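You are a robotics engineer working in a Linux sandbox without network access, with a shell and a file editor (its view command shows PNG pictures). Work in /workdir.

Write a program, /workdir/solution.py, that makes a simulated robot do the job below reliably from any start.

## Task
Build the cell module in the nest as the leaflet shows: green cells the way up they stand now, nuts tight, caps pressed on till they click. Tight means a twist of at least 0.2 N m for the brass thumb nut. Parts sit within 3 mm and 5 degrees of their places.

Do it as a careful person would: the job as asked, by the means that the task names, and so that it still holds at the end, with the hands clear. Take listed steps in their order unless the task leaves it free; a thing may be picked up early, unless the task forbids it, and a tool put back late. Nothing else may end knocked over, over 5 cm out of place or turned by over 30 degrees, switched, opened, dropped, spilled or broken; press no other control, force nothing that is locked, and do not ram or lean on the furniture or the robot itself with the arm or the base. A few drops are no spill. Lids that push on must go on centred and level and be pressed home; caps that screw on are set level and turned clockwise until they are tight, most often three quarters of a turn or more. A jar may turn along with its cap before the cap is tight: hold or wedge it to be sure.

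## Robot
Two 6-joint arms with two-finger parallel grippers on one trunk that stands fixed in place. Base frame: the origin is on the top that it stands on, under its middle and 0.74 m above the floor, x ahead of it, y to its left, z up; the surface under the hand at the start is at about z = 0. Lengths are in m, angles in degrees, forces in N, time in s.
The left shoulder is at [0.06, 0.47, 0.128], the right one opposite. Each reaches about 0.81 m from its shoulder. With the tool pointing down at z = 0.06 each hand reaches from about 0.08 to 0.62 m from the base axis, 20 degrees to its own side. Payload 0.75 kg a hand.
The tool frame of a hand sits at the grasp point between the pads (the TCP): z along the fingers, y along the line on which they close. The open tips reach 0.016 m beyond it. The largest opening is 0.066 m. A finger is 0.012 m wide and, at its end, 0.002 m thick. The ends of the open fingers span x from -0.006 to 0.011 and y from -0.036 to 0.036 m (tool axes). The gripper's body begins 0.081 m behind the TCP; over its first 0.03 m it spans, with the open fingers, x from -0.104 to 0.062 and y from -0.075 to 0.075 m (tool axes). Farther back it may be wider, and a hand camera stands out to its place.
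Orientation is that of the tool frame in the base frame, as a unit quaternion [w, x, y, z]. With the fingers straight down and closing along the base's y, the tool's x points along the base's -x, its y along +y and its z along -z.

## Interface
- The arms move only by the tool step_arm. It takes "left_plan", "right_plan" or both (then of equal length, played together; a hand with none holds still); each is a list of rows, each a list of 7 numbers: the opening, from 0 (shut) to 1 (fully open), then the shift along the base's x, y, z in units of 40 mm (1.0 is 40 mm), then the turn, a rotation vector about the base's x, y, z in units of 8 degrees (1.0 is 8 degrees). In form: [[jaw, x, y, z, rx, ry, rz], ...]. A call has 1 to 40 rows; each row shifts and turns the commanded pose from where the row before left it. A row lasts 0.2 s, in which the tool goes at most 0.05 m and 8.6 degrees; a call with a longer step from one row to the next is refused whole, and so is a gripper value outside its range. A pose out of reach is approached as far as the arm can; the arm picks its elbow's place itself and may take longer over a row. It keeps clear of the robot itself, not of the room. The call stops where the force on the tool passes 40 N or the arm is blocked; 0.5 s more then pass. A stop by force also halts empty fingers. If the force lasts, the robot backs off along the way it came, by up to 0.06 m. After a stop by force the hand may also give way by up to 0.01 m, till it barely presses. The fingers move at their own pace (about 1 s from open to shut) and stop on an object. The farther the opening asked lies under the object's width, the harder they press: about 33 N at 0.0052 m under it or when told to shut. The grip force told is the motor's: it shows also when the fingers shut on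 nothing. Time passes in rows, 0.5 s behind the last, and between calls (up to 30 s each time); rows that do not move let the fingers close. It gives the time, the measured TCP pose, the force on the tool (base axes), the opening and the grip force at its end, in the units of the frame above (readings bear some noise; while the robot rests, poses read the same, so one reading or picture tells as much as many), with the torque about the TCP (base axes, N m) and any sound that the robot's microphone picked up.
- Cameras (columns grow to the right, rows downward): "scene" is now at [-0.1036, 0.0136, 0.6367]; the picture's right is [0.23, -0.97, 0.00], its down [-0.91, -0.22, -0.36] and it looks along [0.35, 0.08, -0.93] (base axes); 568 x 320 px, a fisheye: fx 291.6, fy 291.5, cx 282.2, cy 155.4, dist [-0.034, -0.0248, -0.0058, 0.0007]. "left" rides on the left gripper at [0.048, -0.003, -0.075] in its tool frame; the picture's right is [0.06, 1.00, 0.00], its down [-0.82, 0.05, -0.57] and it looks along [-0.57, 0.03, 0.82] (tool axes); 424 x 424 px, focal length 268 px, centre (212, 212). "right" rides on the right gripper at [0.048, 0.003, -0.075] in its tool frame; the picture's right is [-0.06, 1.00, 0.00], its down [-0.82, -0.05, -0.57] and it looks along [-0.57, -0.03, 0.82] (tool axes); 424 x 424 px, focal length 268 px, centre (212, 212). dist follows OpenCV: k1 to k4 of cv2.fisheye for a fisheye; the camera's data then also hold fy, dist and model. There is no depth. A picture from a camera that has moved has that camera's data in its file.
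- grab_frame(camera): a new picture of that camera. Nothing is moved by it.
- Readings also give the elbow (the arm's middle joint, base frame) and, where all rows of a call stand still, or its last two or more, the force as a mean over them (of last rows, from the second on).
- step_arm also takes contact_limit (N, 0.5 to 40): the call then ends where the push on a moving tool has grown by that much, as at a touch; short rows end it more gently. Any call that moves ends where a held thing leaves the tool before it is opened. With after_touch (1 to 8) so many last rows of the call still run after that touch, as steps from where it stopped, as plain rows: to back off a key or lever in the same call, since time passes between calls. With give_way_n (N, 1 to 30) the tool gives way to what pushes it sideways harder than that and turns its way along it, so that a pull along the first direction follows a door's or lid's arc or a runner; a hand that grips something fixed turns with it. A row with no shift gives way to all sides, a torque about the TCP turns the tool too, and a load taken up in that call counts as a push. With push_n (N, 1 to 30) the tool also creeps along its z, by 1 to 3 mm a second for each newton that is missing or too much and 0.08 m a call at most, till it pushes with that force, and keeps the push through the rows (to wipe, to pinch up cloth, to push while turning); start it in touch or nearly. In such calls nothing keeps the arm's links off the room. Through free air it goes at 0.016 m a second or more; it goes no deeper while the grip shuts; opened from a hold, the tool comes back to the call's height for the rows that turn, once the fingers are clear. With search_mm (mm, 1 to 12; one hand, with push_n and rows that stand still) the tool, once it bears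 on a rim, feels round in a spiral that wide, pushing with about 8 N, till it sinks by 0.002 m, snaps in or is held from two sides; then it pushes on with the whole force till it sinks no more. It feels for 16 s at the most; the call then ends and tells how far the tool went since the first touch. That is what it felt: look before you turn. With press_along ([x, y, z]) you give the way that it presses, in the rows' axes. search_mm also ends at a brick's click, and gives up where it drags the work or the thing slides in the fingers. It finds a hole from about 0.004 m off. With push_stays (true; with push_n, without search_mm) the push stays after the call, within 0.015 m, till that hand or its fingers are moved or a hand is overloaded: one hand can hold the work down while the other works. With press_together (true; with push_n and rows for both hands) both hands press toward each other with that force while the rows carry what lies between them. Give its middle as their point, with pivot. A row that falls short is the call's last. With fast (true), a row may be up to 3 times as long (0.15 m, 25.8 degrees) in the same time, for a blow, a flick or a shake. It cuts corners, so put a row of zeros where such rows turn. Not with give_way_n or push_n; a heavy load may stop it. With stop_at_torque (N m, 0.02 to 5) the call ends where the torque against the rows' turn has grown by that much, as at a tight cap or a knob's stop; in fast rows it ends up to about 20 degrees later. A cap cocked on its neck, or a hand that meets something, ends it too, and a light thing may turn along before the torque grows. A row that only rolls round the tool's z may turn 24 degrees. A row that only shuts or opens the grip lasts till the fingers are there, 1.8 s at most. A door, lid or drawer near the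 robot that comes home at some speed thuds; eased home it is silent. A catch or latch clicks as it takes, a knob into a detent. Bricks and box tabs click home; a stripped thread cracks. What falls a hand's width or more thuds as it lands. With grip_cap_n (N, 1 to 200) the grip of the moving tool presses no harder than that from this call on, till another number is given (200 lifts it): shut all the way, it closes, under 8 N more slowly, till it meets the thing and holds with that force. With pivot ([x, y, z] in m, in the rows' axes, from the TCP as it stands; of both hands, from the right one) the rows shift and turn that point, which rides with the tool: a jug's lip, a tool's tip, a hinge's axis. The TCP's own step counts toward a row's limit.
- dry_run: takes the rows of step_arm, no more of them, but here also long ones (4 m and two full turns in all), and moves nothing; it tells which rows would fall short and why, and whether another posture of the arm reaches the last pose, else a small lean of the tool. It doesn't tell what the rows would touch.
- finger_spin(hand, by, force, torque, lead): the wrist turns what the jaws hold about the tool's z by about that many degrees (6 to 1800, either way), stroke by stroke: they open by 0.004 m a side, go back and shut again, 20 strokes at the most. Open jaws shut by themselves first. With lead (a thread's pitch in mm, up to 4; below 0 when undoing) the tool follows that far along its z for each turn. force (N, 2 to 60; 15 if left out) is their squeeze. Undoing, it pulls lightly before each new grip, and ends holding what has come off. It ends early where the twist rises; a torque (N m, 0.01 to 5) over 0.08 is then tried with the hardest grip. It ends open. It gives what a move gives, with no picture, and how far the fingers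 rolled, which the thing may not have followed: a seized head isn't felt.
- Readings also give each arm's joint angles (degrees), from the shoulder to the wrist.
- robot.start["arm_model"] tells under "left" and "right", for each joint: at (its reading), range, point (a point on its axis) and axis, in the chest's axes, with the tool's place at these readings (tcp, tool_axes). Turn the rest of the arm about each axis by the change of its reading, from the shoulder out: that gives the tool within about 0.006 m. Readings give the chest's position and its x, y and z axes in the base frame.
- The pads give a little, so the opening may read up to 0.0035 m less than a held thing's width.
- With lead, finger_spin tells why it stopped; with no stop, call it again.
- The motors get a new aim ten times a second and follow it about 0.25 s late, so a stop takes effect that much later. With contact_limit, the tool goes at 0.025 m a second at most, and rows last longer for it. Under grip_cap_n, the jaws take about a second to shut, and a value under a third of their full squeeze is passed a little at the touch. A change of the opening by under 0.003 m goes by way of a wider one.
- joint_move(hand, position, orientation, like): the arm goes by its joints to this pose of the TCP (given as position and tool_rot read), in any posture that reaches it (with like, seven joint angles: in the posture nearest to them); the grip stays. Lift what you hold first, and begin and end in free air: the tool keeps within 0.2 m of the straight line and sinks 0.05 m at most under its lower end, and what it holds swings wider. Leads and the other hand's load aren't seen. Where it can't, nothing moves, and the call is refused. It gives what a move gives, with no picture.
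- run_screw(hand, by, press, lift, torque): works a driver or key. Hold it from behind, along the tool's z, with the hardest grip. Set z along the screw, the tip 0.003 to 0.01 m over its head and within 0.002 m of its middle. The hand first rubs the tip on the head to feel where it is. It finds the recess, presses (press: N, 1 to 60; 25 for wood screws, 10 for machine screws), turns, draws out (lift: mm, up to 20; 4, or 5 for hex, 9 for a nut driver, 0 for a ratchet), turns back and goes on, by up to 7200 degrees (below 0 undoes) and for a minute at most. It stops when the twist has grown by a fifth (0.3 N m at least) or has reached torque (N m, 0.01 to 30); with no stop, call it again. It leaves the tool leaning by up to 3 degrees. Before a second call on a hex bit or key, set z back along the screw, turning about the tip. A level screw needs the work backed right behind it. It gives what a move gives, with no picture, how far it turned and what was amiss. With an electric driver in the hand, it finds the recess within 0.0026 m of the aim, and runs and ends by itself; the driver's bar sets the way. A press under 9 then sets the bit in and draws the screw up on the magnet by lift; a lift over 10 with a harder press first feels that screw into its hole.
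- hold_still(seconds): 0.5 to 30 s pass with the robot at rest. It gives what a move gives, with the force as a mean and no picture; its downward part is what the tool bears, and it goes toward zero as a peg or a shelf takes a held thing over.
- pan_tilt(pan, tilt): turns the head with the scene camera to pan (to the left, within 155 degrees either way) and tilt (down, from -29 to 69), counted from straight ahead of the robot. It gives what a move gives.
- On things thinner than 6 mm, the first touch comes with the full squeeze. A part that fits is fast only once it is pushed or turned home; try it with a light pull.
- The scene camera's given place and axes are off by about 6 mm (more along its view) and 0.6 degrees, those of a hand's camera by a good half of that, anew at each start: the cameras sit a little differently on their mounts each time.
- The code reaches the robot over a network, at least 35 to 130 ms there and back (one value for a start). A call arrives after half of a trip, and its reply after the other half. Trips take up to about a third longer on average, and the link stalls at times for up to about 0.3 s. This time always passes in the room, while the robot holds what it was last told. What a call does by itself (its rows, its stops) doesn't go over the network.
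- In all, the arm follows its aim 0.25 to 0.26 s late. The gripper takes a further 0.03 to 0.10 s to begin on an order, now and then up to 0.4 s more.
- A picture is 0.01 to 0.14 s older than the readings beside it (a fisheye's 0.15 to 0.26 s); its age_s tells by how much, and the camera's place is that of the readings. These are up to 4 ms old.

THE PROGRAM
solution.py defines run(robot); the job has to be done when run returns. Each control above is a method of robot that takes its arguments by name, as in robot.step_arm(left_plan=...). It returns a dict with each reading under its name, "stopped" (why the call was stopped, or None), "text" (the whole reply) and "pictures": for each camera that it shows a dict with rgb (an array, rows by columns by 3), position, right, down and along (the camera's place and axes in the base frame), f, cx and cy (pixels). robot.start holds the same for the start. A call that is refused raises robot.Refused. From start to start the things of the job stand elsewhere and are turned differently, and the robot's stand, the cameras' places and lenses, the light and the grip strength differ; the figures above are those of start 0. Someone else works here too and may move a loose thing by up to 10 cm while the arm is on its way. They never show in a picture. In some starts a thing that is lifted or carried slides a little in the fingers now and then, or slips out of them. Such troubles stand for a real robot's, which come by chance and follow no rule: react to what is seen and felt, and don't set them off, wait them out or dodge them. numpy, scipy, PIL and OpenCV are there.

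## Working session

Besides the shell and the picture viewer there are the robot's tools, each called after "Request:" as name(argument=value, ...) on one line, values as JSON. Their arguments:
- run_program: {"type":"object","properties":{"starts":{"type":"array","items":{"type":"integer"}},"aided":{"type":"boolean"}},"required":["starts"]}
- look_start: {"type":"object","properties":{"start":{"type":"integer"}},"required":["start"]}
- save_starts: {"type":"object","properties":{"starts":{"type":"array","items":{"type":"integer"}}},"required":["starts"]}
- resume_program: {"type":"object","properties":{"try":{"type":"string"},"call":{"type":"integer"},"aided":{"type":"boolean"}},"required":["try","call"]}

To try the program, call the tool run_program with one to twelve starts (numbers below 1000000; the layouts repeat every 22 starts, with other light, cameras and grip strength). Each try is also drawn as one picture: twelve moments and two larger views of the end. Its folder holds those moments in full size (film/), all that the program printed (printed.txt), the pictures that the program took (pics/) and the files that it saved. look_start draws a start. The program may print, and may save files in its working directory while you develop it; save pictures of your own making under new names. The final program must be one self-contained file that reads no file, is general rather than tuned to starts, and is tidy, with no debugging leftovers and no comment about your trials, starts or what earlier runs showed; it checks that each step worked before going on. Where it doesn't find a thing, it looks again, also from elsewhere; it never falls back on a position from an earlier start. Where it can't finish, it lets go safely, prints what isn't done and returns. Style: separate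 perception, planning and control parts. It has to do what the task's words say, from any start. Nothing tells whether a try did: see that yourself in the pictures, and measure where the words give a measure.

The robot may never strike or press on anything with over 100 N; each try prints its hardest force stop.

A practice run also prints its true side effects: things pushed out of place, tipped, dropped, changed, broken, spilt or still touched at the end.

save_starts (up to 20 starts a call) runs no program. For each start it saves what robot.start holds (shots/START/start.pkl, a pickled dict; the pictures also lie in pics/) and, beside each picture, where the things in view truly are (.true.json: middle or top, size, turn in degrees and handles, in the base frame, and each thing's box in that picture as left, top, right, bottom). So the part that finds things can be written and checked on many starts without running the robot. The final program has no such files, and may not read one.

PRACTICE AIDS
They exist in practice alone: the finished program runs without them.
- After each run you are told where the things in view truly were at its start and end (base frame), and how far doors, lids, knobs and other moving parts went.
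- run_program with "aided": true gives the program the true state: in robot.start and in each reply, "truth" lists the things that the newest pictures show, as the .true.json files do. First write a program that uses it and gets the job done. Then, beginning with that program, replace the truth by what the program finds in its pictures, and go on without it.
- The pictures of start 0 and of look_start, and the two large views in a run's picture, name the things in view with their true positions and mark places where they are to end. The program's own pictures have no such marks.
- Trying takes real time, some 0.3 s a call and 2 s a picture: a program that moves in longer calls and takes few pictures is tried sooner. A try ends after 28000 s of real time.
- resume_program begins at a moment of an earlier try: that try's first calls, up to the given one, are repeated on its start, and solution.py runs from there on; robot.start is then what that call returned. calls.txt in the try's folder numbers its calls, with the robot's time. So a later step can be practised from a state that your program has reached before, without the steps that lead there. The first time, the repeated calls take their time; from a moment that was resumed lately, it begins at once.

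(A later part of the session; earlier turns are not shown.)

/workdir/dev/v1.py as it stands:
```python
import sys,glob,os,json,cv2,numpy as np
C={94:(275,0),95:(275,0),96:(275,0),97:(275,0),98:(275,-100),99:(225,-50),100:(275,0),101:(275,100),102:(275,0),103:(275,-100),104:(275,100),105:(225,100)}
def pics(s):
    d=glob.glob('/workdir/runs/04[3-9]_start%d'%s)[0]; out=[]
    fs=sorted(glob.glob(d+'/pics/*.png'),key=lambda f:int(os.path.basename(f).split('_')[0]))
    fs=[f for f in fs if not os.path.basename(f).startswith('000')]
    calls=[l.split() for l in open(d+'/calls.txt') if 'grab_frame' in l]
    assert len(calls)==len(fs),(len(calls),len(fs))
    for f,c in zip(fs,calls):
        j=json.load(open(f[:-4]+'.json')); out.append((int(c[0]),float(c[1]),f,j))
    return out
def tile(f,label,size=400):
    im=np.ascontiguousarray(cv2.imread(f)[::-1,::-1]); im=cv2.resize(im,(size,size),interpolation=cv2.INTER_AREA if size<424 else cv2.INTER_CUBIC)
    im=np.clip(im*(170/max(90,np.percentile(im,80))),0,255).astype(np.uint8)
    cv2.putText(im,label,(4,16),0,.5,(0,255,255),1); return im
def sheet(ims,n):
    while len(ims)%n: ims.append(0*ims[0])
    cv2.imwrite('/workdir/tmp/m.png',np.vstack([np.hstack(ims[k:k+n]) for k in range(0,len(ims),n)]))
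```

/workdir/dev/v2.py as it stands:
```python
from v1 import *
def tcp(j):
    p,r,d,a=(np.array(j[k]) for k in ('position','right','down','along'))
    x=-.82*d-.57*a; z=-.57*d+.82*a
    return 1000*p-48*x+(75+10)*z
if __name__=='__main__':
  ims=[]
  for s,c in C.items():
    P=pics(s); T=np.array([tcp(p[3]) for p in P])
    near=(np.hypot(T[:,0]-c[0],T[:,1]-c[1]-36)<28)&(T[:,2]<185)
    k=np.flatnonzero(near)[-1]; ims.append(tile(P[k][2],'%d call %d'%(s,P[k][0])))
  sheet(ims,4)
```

View /workdir/tmp/m.png

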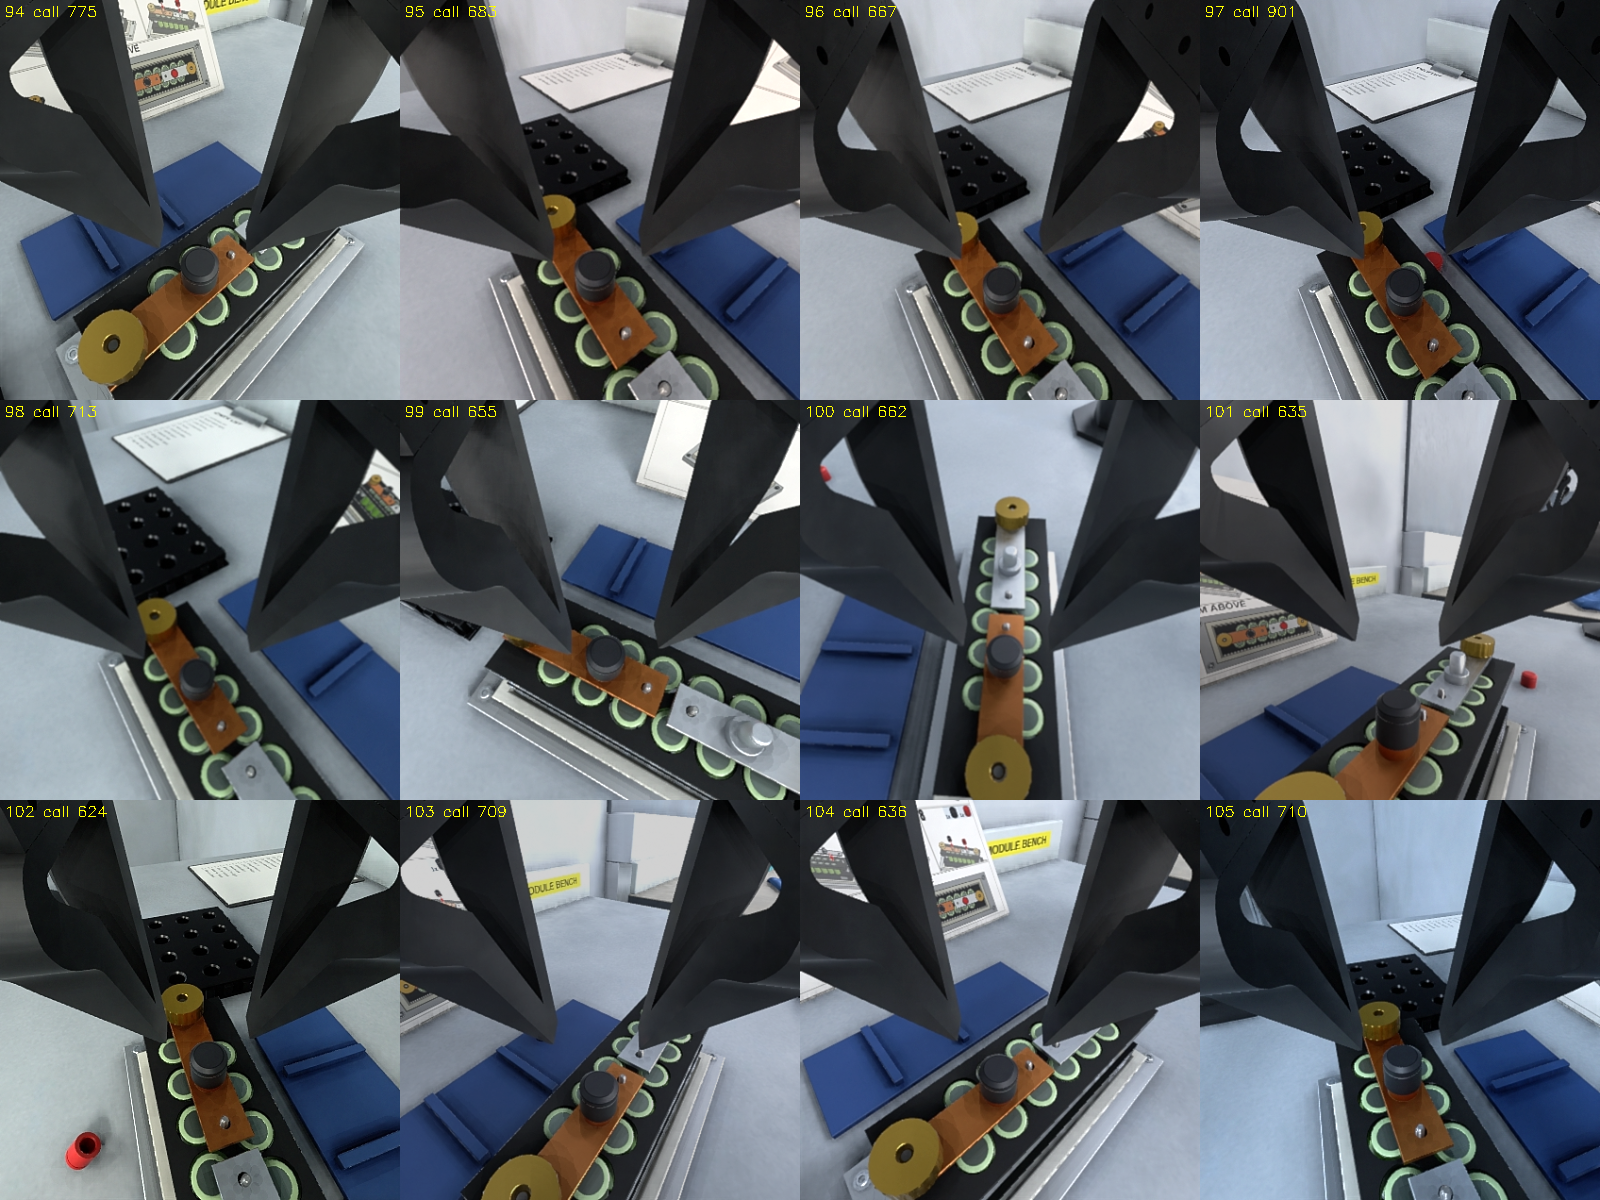

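```bash
cd /workdir/dev; cat > v3.py <<'E'
from v2 import *
def events(s):
    c=C[s]; P=pics(s); T=np.array([tcp(p[3]) for p in P]); n=np.array([p[0] for p in P])
    hop=np.append(False,(np.diff(n)<=5)&(np.linalg.norm(np.diff(T,axis=0),axis=1)>45))&(T[:,2]>125)&(np.arange(len(P))>27)
    out=[];k=0
    while k<len(P):
        if hop[k]:
            j=k
            while j<len(P) and hop[j]: j+=1
            if j-k>=3: out.append((k,j))
            k=j
        else: k+=1
    return P,T,n,out
if __name__=='__main__':
  for s in C:
    P,T,n,out=events(s); print(s)
    for k,j in out: print('   pics',k,j,'calls',n[k-2:k+1],n[j-1],'before',(T[k-2]-(*C[s],0)).round(),(T[k-1]-(*C[s],0)).round(),'mean',(T[k:j].mean(0)-(*C[s],0)).round())
E
python v3.py
```

```text
94
   pics 49 52 calls [167 178 181] 185 before [-124.  -57.   98.] [-123.  -12.  158.] mean [-121.  -76.  154.]
   pics 55 58 calls [189 200 202] 207 before [-69.  46.  98.] [-27.  66. 158.] mean [-84.  31. 154.]
   pics 127 131 calls [483 486 488] 495 before [ -4.  31. 102.] [ -4.  32. 140.] mean [-18.  54. 219.]
   pics 136 140 calls [512 515 518] 525 before [ -3. -30.  99.] [ -4. -33. 132.] mean [-16. -49. 219.]
   pics 144 147 calls [532 543 545] 549 before [193. 195.  57.] [119. 109. 161.] mean [ 81. 138. 153.]
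95
   pics 110 113 calls [416 423 425] 431 before [-146.   57.   73.] [-206.   80.  153.] mean [-128.   74.  153.]
   pics 118 122 calls [447 450 452] 459 before [ -3.  31. 100.] [ -3.  31. 141.] mean [-13.  62. 217.]
   pics 127 131 calls [477 480 483] 490 before [  3. -34. 100.] [  2. -35. 135.] mean [ -6. -56. 214.]
96
   pics 84 87 calls [302 312 314] 319 before [-15. 144. 107.] [-72. 148. 152.] mean [  5. 140. 157.]
   pics 90 94 calls [323 325 327] 334 before [-175.  239.   41.] [-98. 148. 107.] mean [-90. 144. 156.]
   pics 117 121 calls [419 422 424] 431 before [ -8.  32. 101.] [ -7.  33. 138.] mean [-16.  48. 219.]
   pics 126 130 calls [447 450 453] 461 before [  6. -42. 101.] [  7. -44. 137.] mean [ -9. -61. 218.]
97
   pics 97 116 calls [354 357 359] 400 before [ 136. -113.  162.] [101. -85. 159.] mean [ 21.  58. 195.]
   pics 117 128 calls [400 403 406] 429 before [ 75. 407. 229.] [ 92. 366. 229.] mean [ -48. -185.  195.]
   pics 129 149 calls [429 432 434] 477 before [  79. -406.  233.] [  95. -367.  231.] mean [ 21.  72. 203.]
   pics 150 162 calls [477 479 482] 506 before [129. 466. 244.] [144. 429. 239.] mean [  13. -230.  208.]
   pics 178 183 calls [566 569 571] 581 before [ -3.  34. 104.] [ -1.  38. 140.] mean [-13.  61. 204.]
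   pics 187 191 calls [594 597 599] 606 before [-4. 35. 99.] [ -3.  36. 140.] mean [-16.  54. 218.]
   pics 196 200 calls [623 626 629] 636 before [ -3. -31. 103.] [ -3. -31. 142.] mean [-16. -52. 218.]
   pics 216 220 calls [737 747 750] 757 before [-1. 90. 98.] [ -5.  79. 140.] mean [  36. -168.  156.]
98
   pics 107 111 calls [398 402 405] 412 before [  1.  38. 104.] [  1.  39. 147.] mean [ -2.  36. 216.]
   pics 116 120 calls [428 431 433] 440 before [  0. -34. 102.] [  1. -35. 145.] mean [  3. -57. 217.]
   pics 143 147 calls [585 596 598] 605 before [-113.  101.   60.] [ -14. -140.  220.] mean [ -7. -62. 203.]
99
   pics 69 72 calls [247 257 259] 264 before [-123.  256.  107.] [-178.  263.  153.] mean [-111.  256.  157.]
   pics 114 118 calls [431 434 437] 444 before [ -2.  40. 101.] [ -3.  38. 141.] mean [ -7.  51. 216.]
   pics 123 127 calls [459 462 464] 472 before [ -7. -34. 102.] [ -8. -35. 141.] mean [ -5. -55. 219.]
100
   pics 101 104 calls [370 382 384] 389 before [  66. -159.   77.] [  -6. -161.  155.] mean [  68. -154.  157.]
   pics 108 113 calls [402 405 409] 419 before [ -2.  31. 128.] [  1.  31. 105.] mean [-11.  57. 205.]
   pics 118 122 calls [435 439 441] 448 before [ -3. -35.  97.] [ -3. -36. 137.] mean [-10. -63. 216.]
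101
   pics 106 109 calls [391 394 396] 400 before [ -3.  -1. 133.] [202.  78.  65.] mean [181.  73. 154.]
   pics 115 119 calls [418 421 423] 430 before [ 6. 38. 98.] [  6.  38. 137.] mean [  7.  50. 215.]
   pics 124 128 calls [446 450 452] 459 before [  7. -38.  98.] [  7. -39. 137.] mean [ -2. -44. 214.]
102
   pics 111 115 calls [405 408 411] 418 before [ -2. -28.  98.] [ -2. -28. 135.] mean [-11. -52. 216.]
103
   pics 92 96 calls [339 345 347] 354 before [-212.  241.  116.] [-212.  239.  111.] mean [-219.  235.  154.]
   pics 128 132 calls [475 478 481] 488 before [ 2. 40. 94.] [ -1.  40. 132.] mean [ -5.  48. 214.]
   pics 137 141 calls [504 507 509] 516 before [ -2. -29. 101.] [ -3. -29. 141.] mean [  2. -44. 214.]
104
   pics 107 111 calls [404 407 409] 416 before [ 4. 45. 99.] [  1.  44. 142.] mean [ -4.  55. 217.]
   pics 116 120 calls [432 436 438] 445 before [ -2. -32. 105.] [ -2. -32. 141.] mean [-13. -26. 221.]
105
   pics 37 40 calls [131 140 143] 147 before [  20. -202.   61.] [  14. -144.  150.] mean [  20. -223.  156.]
   pics 124 128 calls [466 469 471] 479 before [ -1.  29. 100.] [ -2.  30. 142.] mean [ -2.  47. 215.]
   pics 133 137 calls [496 499 502] 509 before [  7. -42. 102.] [  8. -42. 142.] mean [ -4. -52. 217.]
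```

```bash
cd /workdir/dev; cat > v4.py <<'E'
from v3 import *
ims=[]
for a in sys.argv[3:]:
    s,ns=a.split(':'); P=pics(int(s)); n=np.array([p[0] for p in P])
    for m in ns.split(','):
        k=np.abs(n-int(m)).argmin(); ims.append(tile(P[k][2],'%s call %d'%(s,n[k]),int(sys.argv[1])))
sheet(ims,int(sys.argv[2]))
E
python v4.py 270 6 94:167,181,189,202,532,545 95:416,425 96:302,314,323,327 97:737,750 98:585,598 99:247,259 100:370,384 101:394,398 103:339,345 103:349 105:131,143; python - <<'E'
from v3 import *
for s,a,b in ((97,300,358),(97,540,600),(102,360,400),(102,620,670),(98,700,760)):
    P,T,n,_=events(s); print(s,[(int(k),*(t-(*C[s],0)).round().astype(int).tolist()) for k,t in zip(n,T) if a<=k<=b])
E
```

```text
97 [(301, 270, 158, 103), (309, -14, -28, 154), (311, -13, -25, 111), (314, -11, -25, 84), (317, -12, -25, 126), (319, 213, 66, 104), (327, -15, -48, 155), (329, -11, -47, 112), (332, -10, -46, 87), (336, -10, -43, 127), (339, 168, -339, 54), (350, 50, -121, 154), (352, 112, -170, 159), (354, 136, -113, 162), (357, 101, -85, 159)]
97 [(540, -4, 4, 122), (543, -2, 5, 81), (546, -2, 5, 122), (549, 170, 121, 75), (557, -2, 36, 160), (559, -3, 35, 134), (566, -3, 34, 104), (569, -1, 38, 140), (571, 40, 86, 217), (574, -38, 95, 214), (576, -55, 35, 213), (579, -7, 51, 225), (581, -5, 38, 154), (589, -3, 36, 160), (591, -3, 37, 130), (594, -4, 35, 99), (597, -3, 36, 140), (599, 9, 103, 217)]
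102 [(362, -3, 4, 118), (365, 141, 90, 71), (373, 7, 41, 159), (375, 8, 40, 131), (378, 7, 40, 100), (381, 7, 41, 138), (383, -48, 57, 214), (385, 44, 89, 214), (387, 7, 108, 214), (390, -2, 0, 212), (392, 167, -219, 63), (400, -1, -28, 157)]
102 [(621, -2, 41, 98), (624, -3, 41, 135), (627, -77, 47, 76), (630, -113, 56, 58), (638, -127, -4, 49), (645, -124, -6, 48), (647, -135, -37, 50), (656, 0, -35, 150), (658, -1, -36, 119), (662, -1, -35, 94), (665, 1, -37, 129)]
98 [(702, 0, 34, 147), (704, 1, 33, 155), (713, 3, 35, 153), (716, 203, 140, 62), (718, 224, 131, 57), (720, 218, 174, 154), (723, 189, 106, 154), (726, 220, 75, 156), (729, 200, 213, 70), (731, 215, 218, 55), (740, -3, -39, 159), (742, 0, -38, 129), (748, 0, -39, 104), (751, -1, -38, 143)]
```

View /workdir/tmp/m.png

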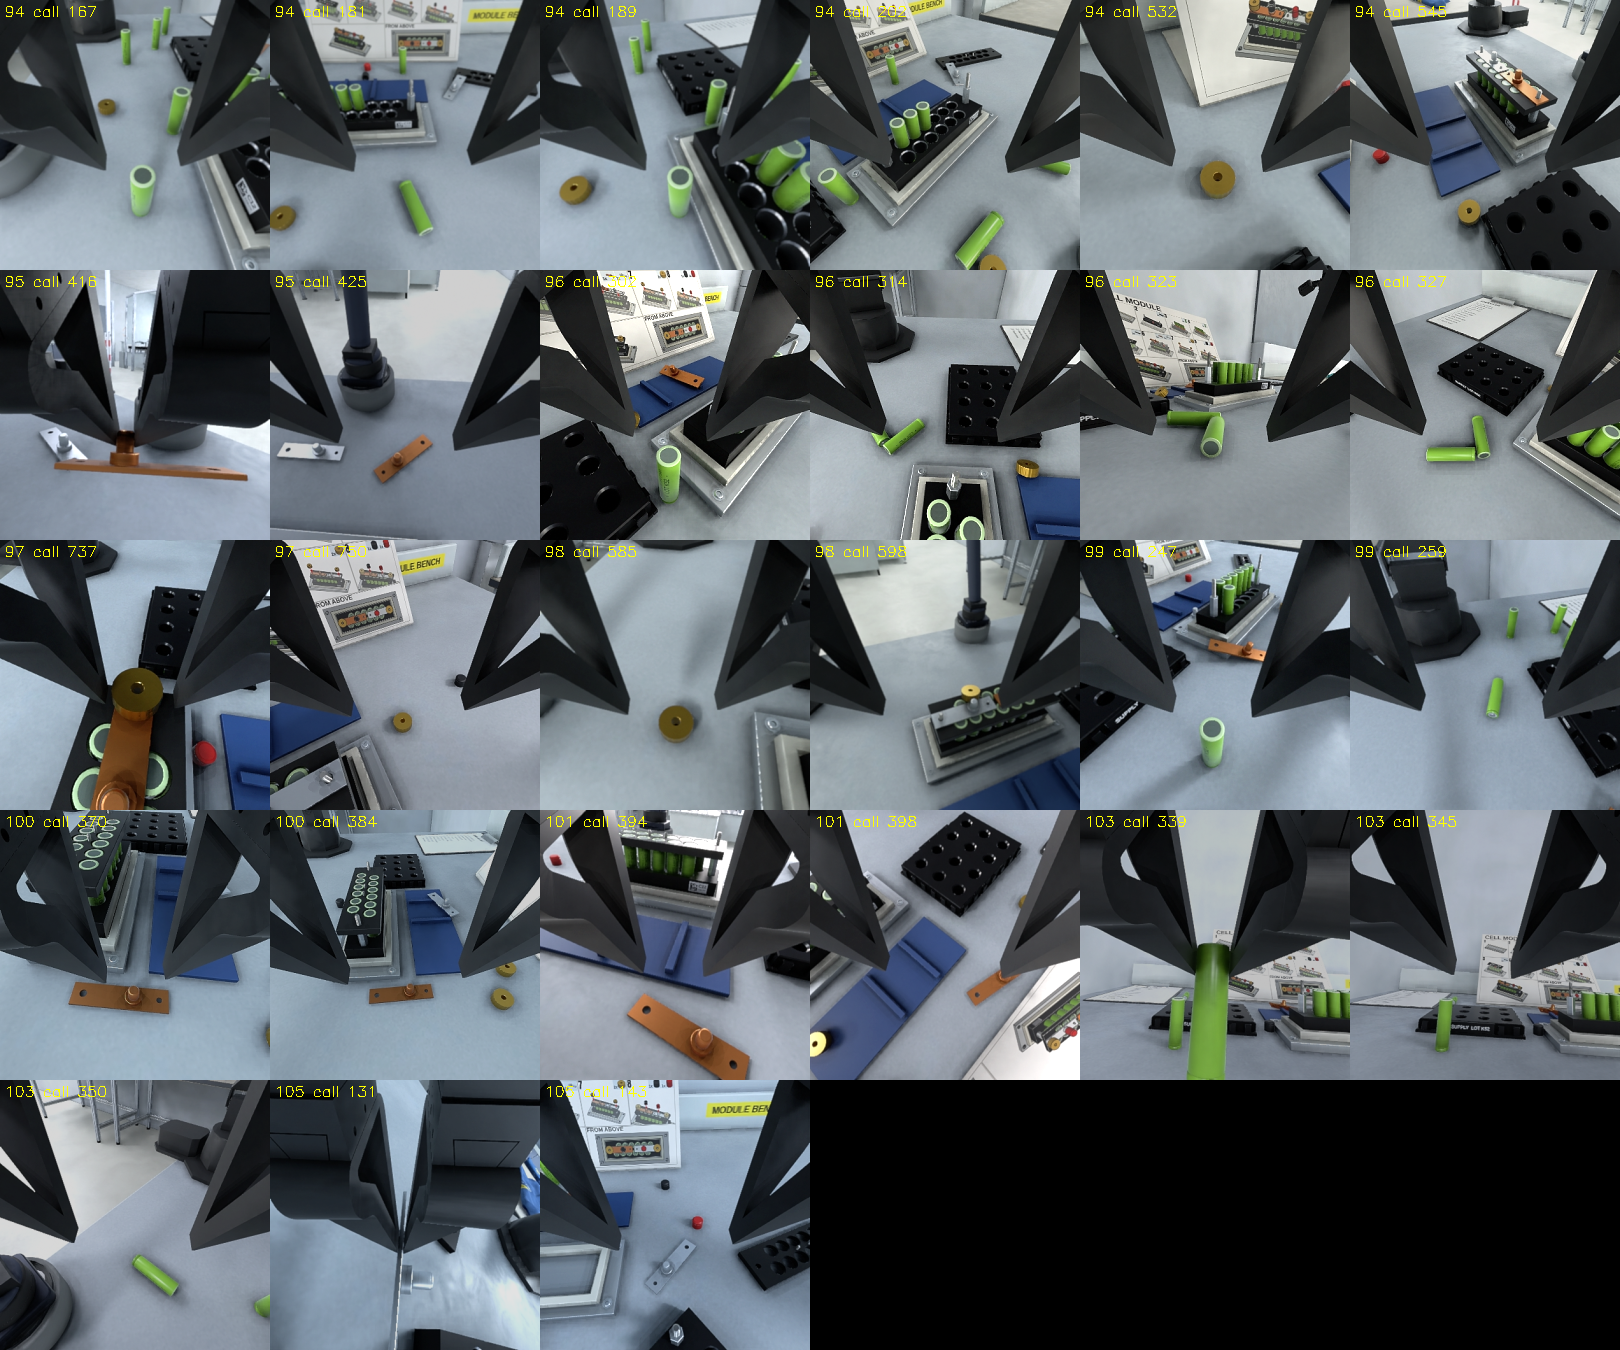

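```bash
cd /workdir/dev; python - <<'E'
from v3 import *
for s,a,b in ((97,500,540),):
    P,T,n,_=events(s); print(s,[(int(k),*(t-(*C[s],0)).round().astype(int).tolist()) for k,t in zip(n,T) if a<=k<=b])
E
python v4.py 400 4 97:339,350,352,354,357,361,508,520,530,569,574,597
```

```text
97 [(501, 125, -66, 240), (504, 204, -225, 243), (506, 129, -465, 243), (508, 146, -428, 242), (510, 112, -117, 74), (521, 138, -114, 161), (524, 100, -90, 163), (526, 55, -130, 157), (528, 119, -175, 157), (530, 104, -126, 75), (538, -4, 6, 151), (540, -4, 4, 122)]
```

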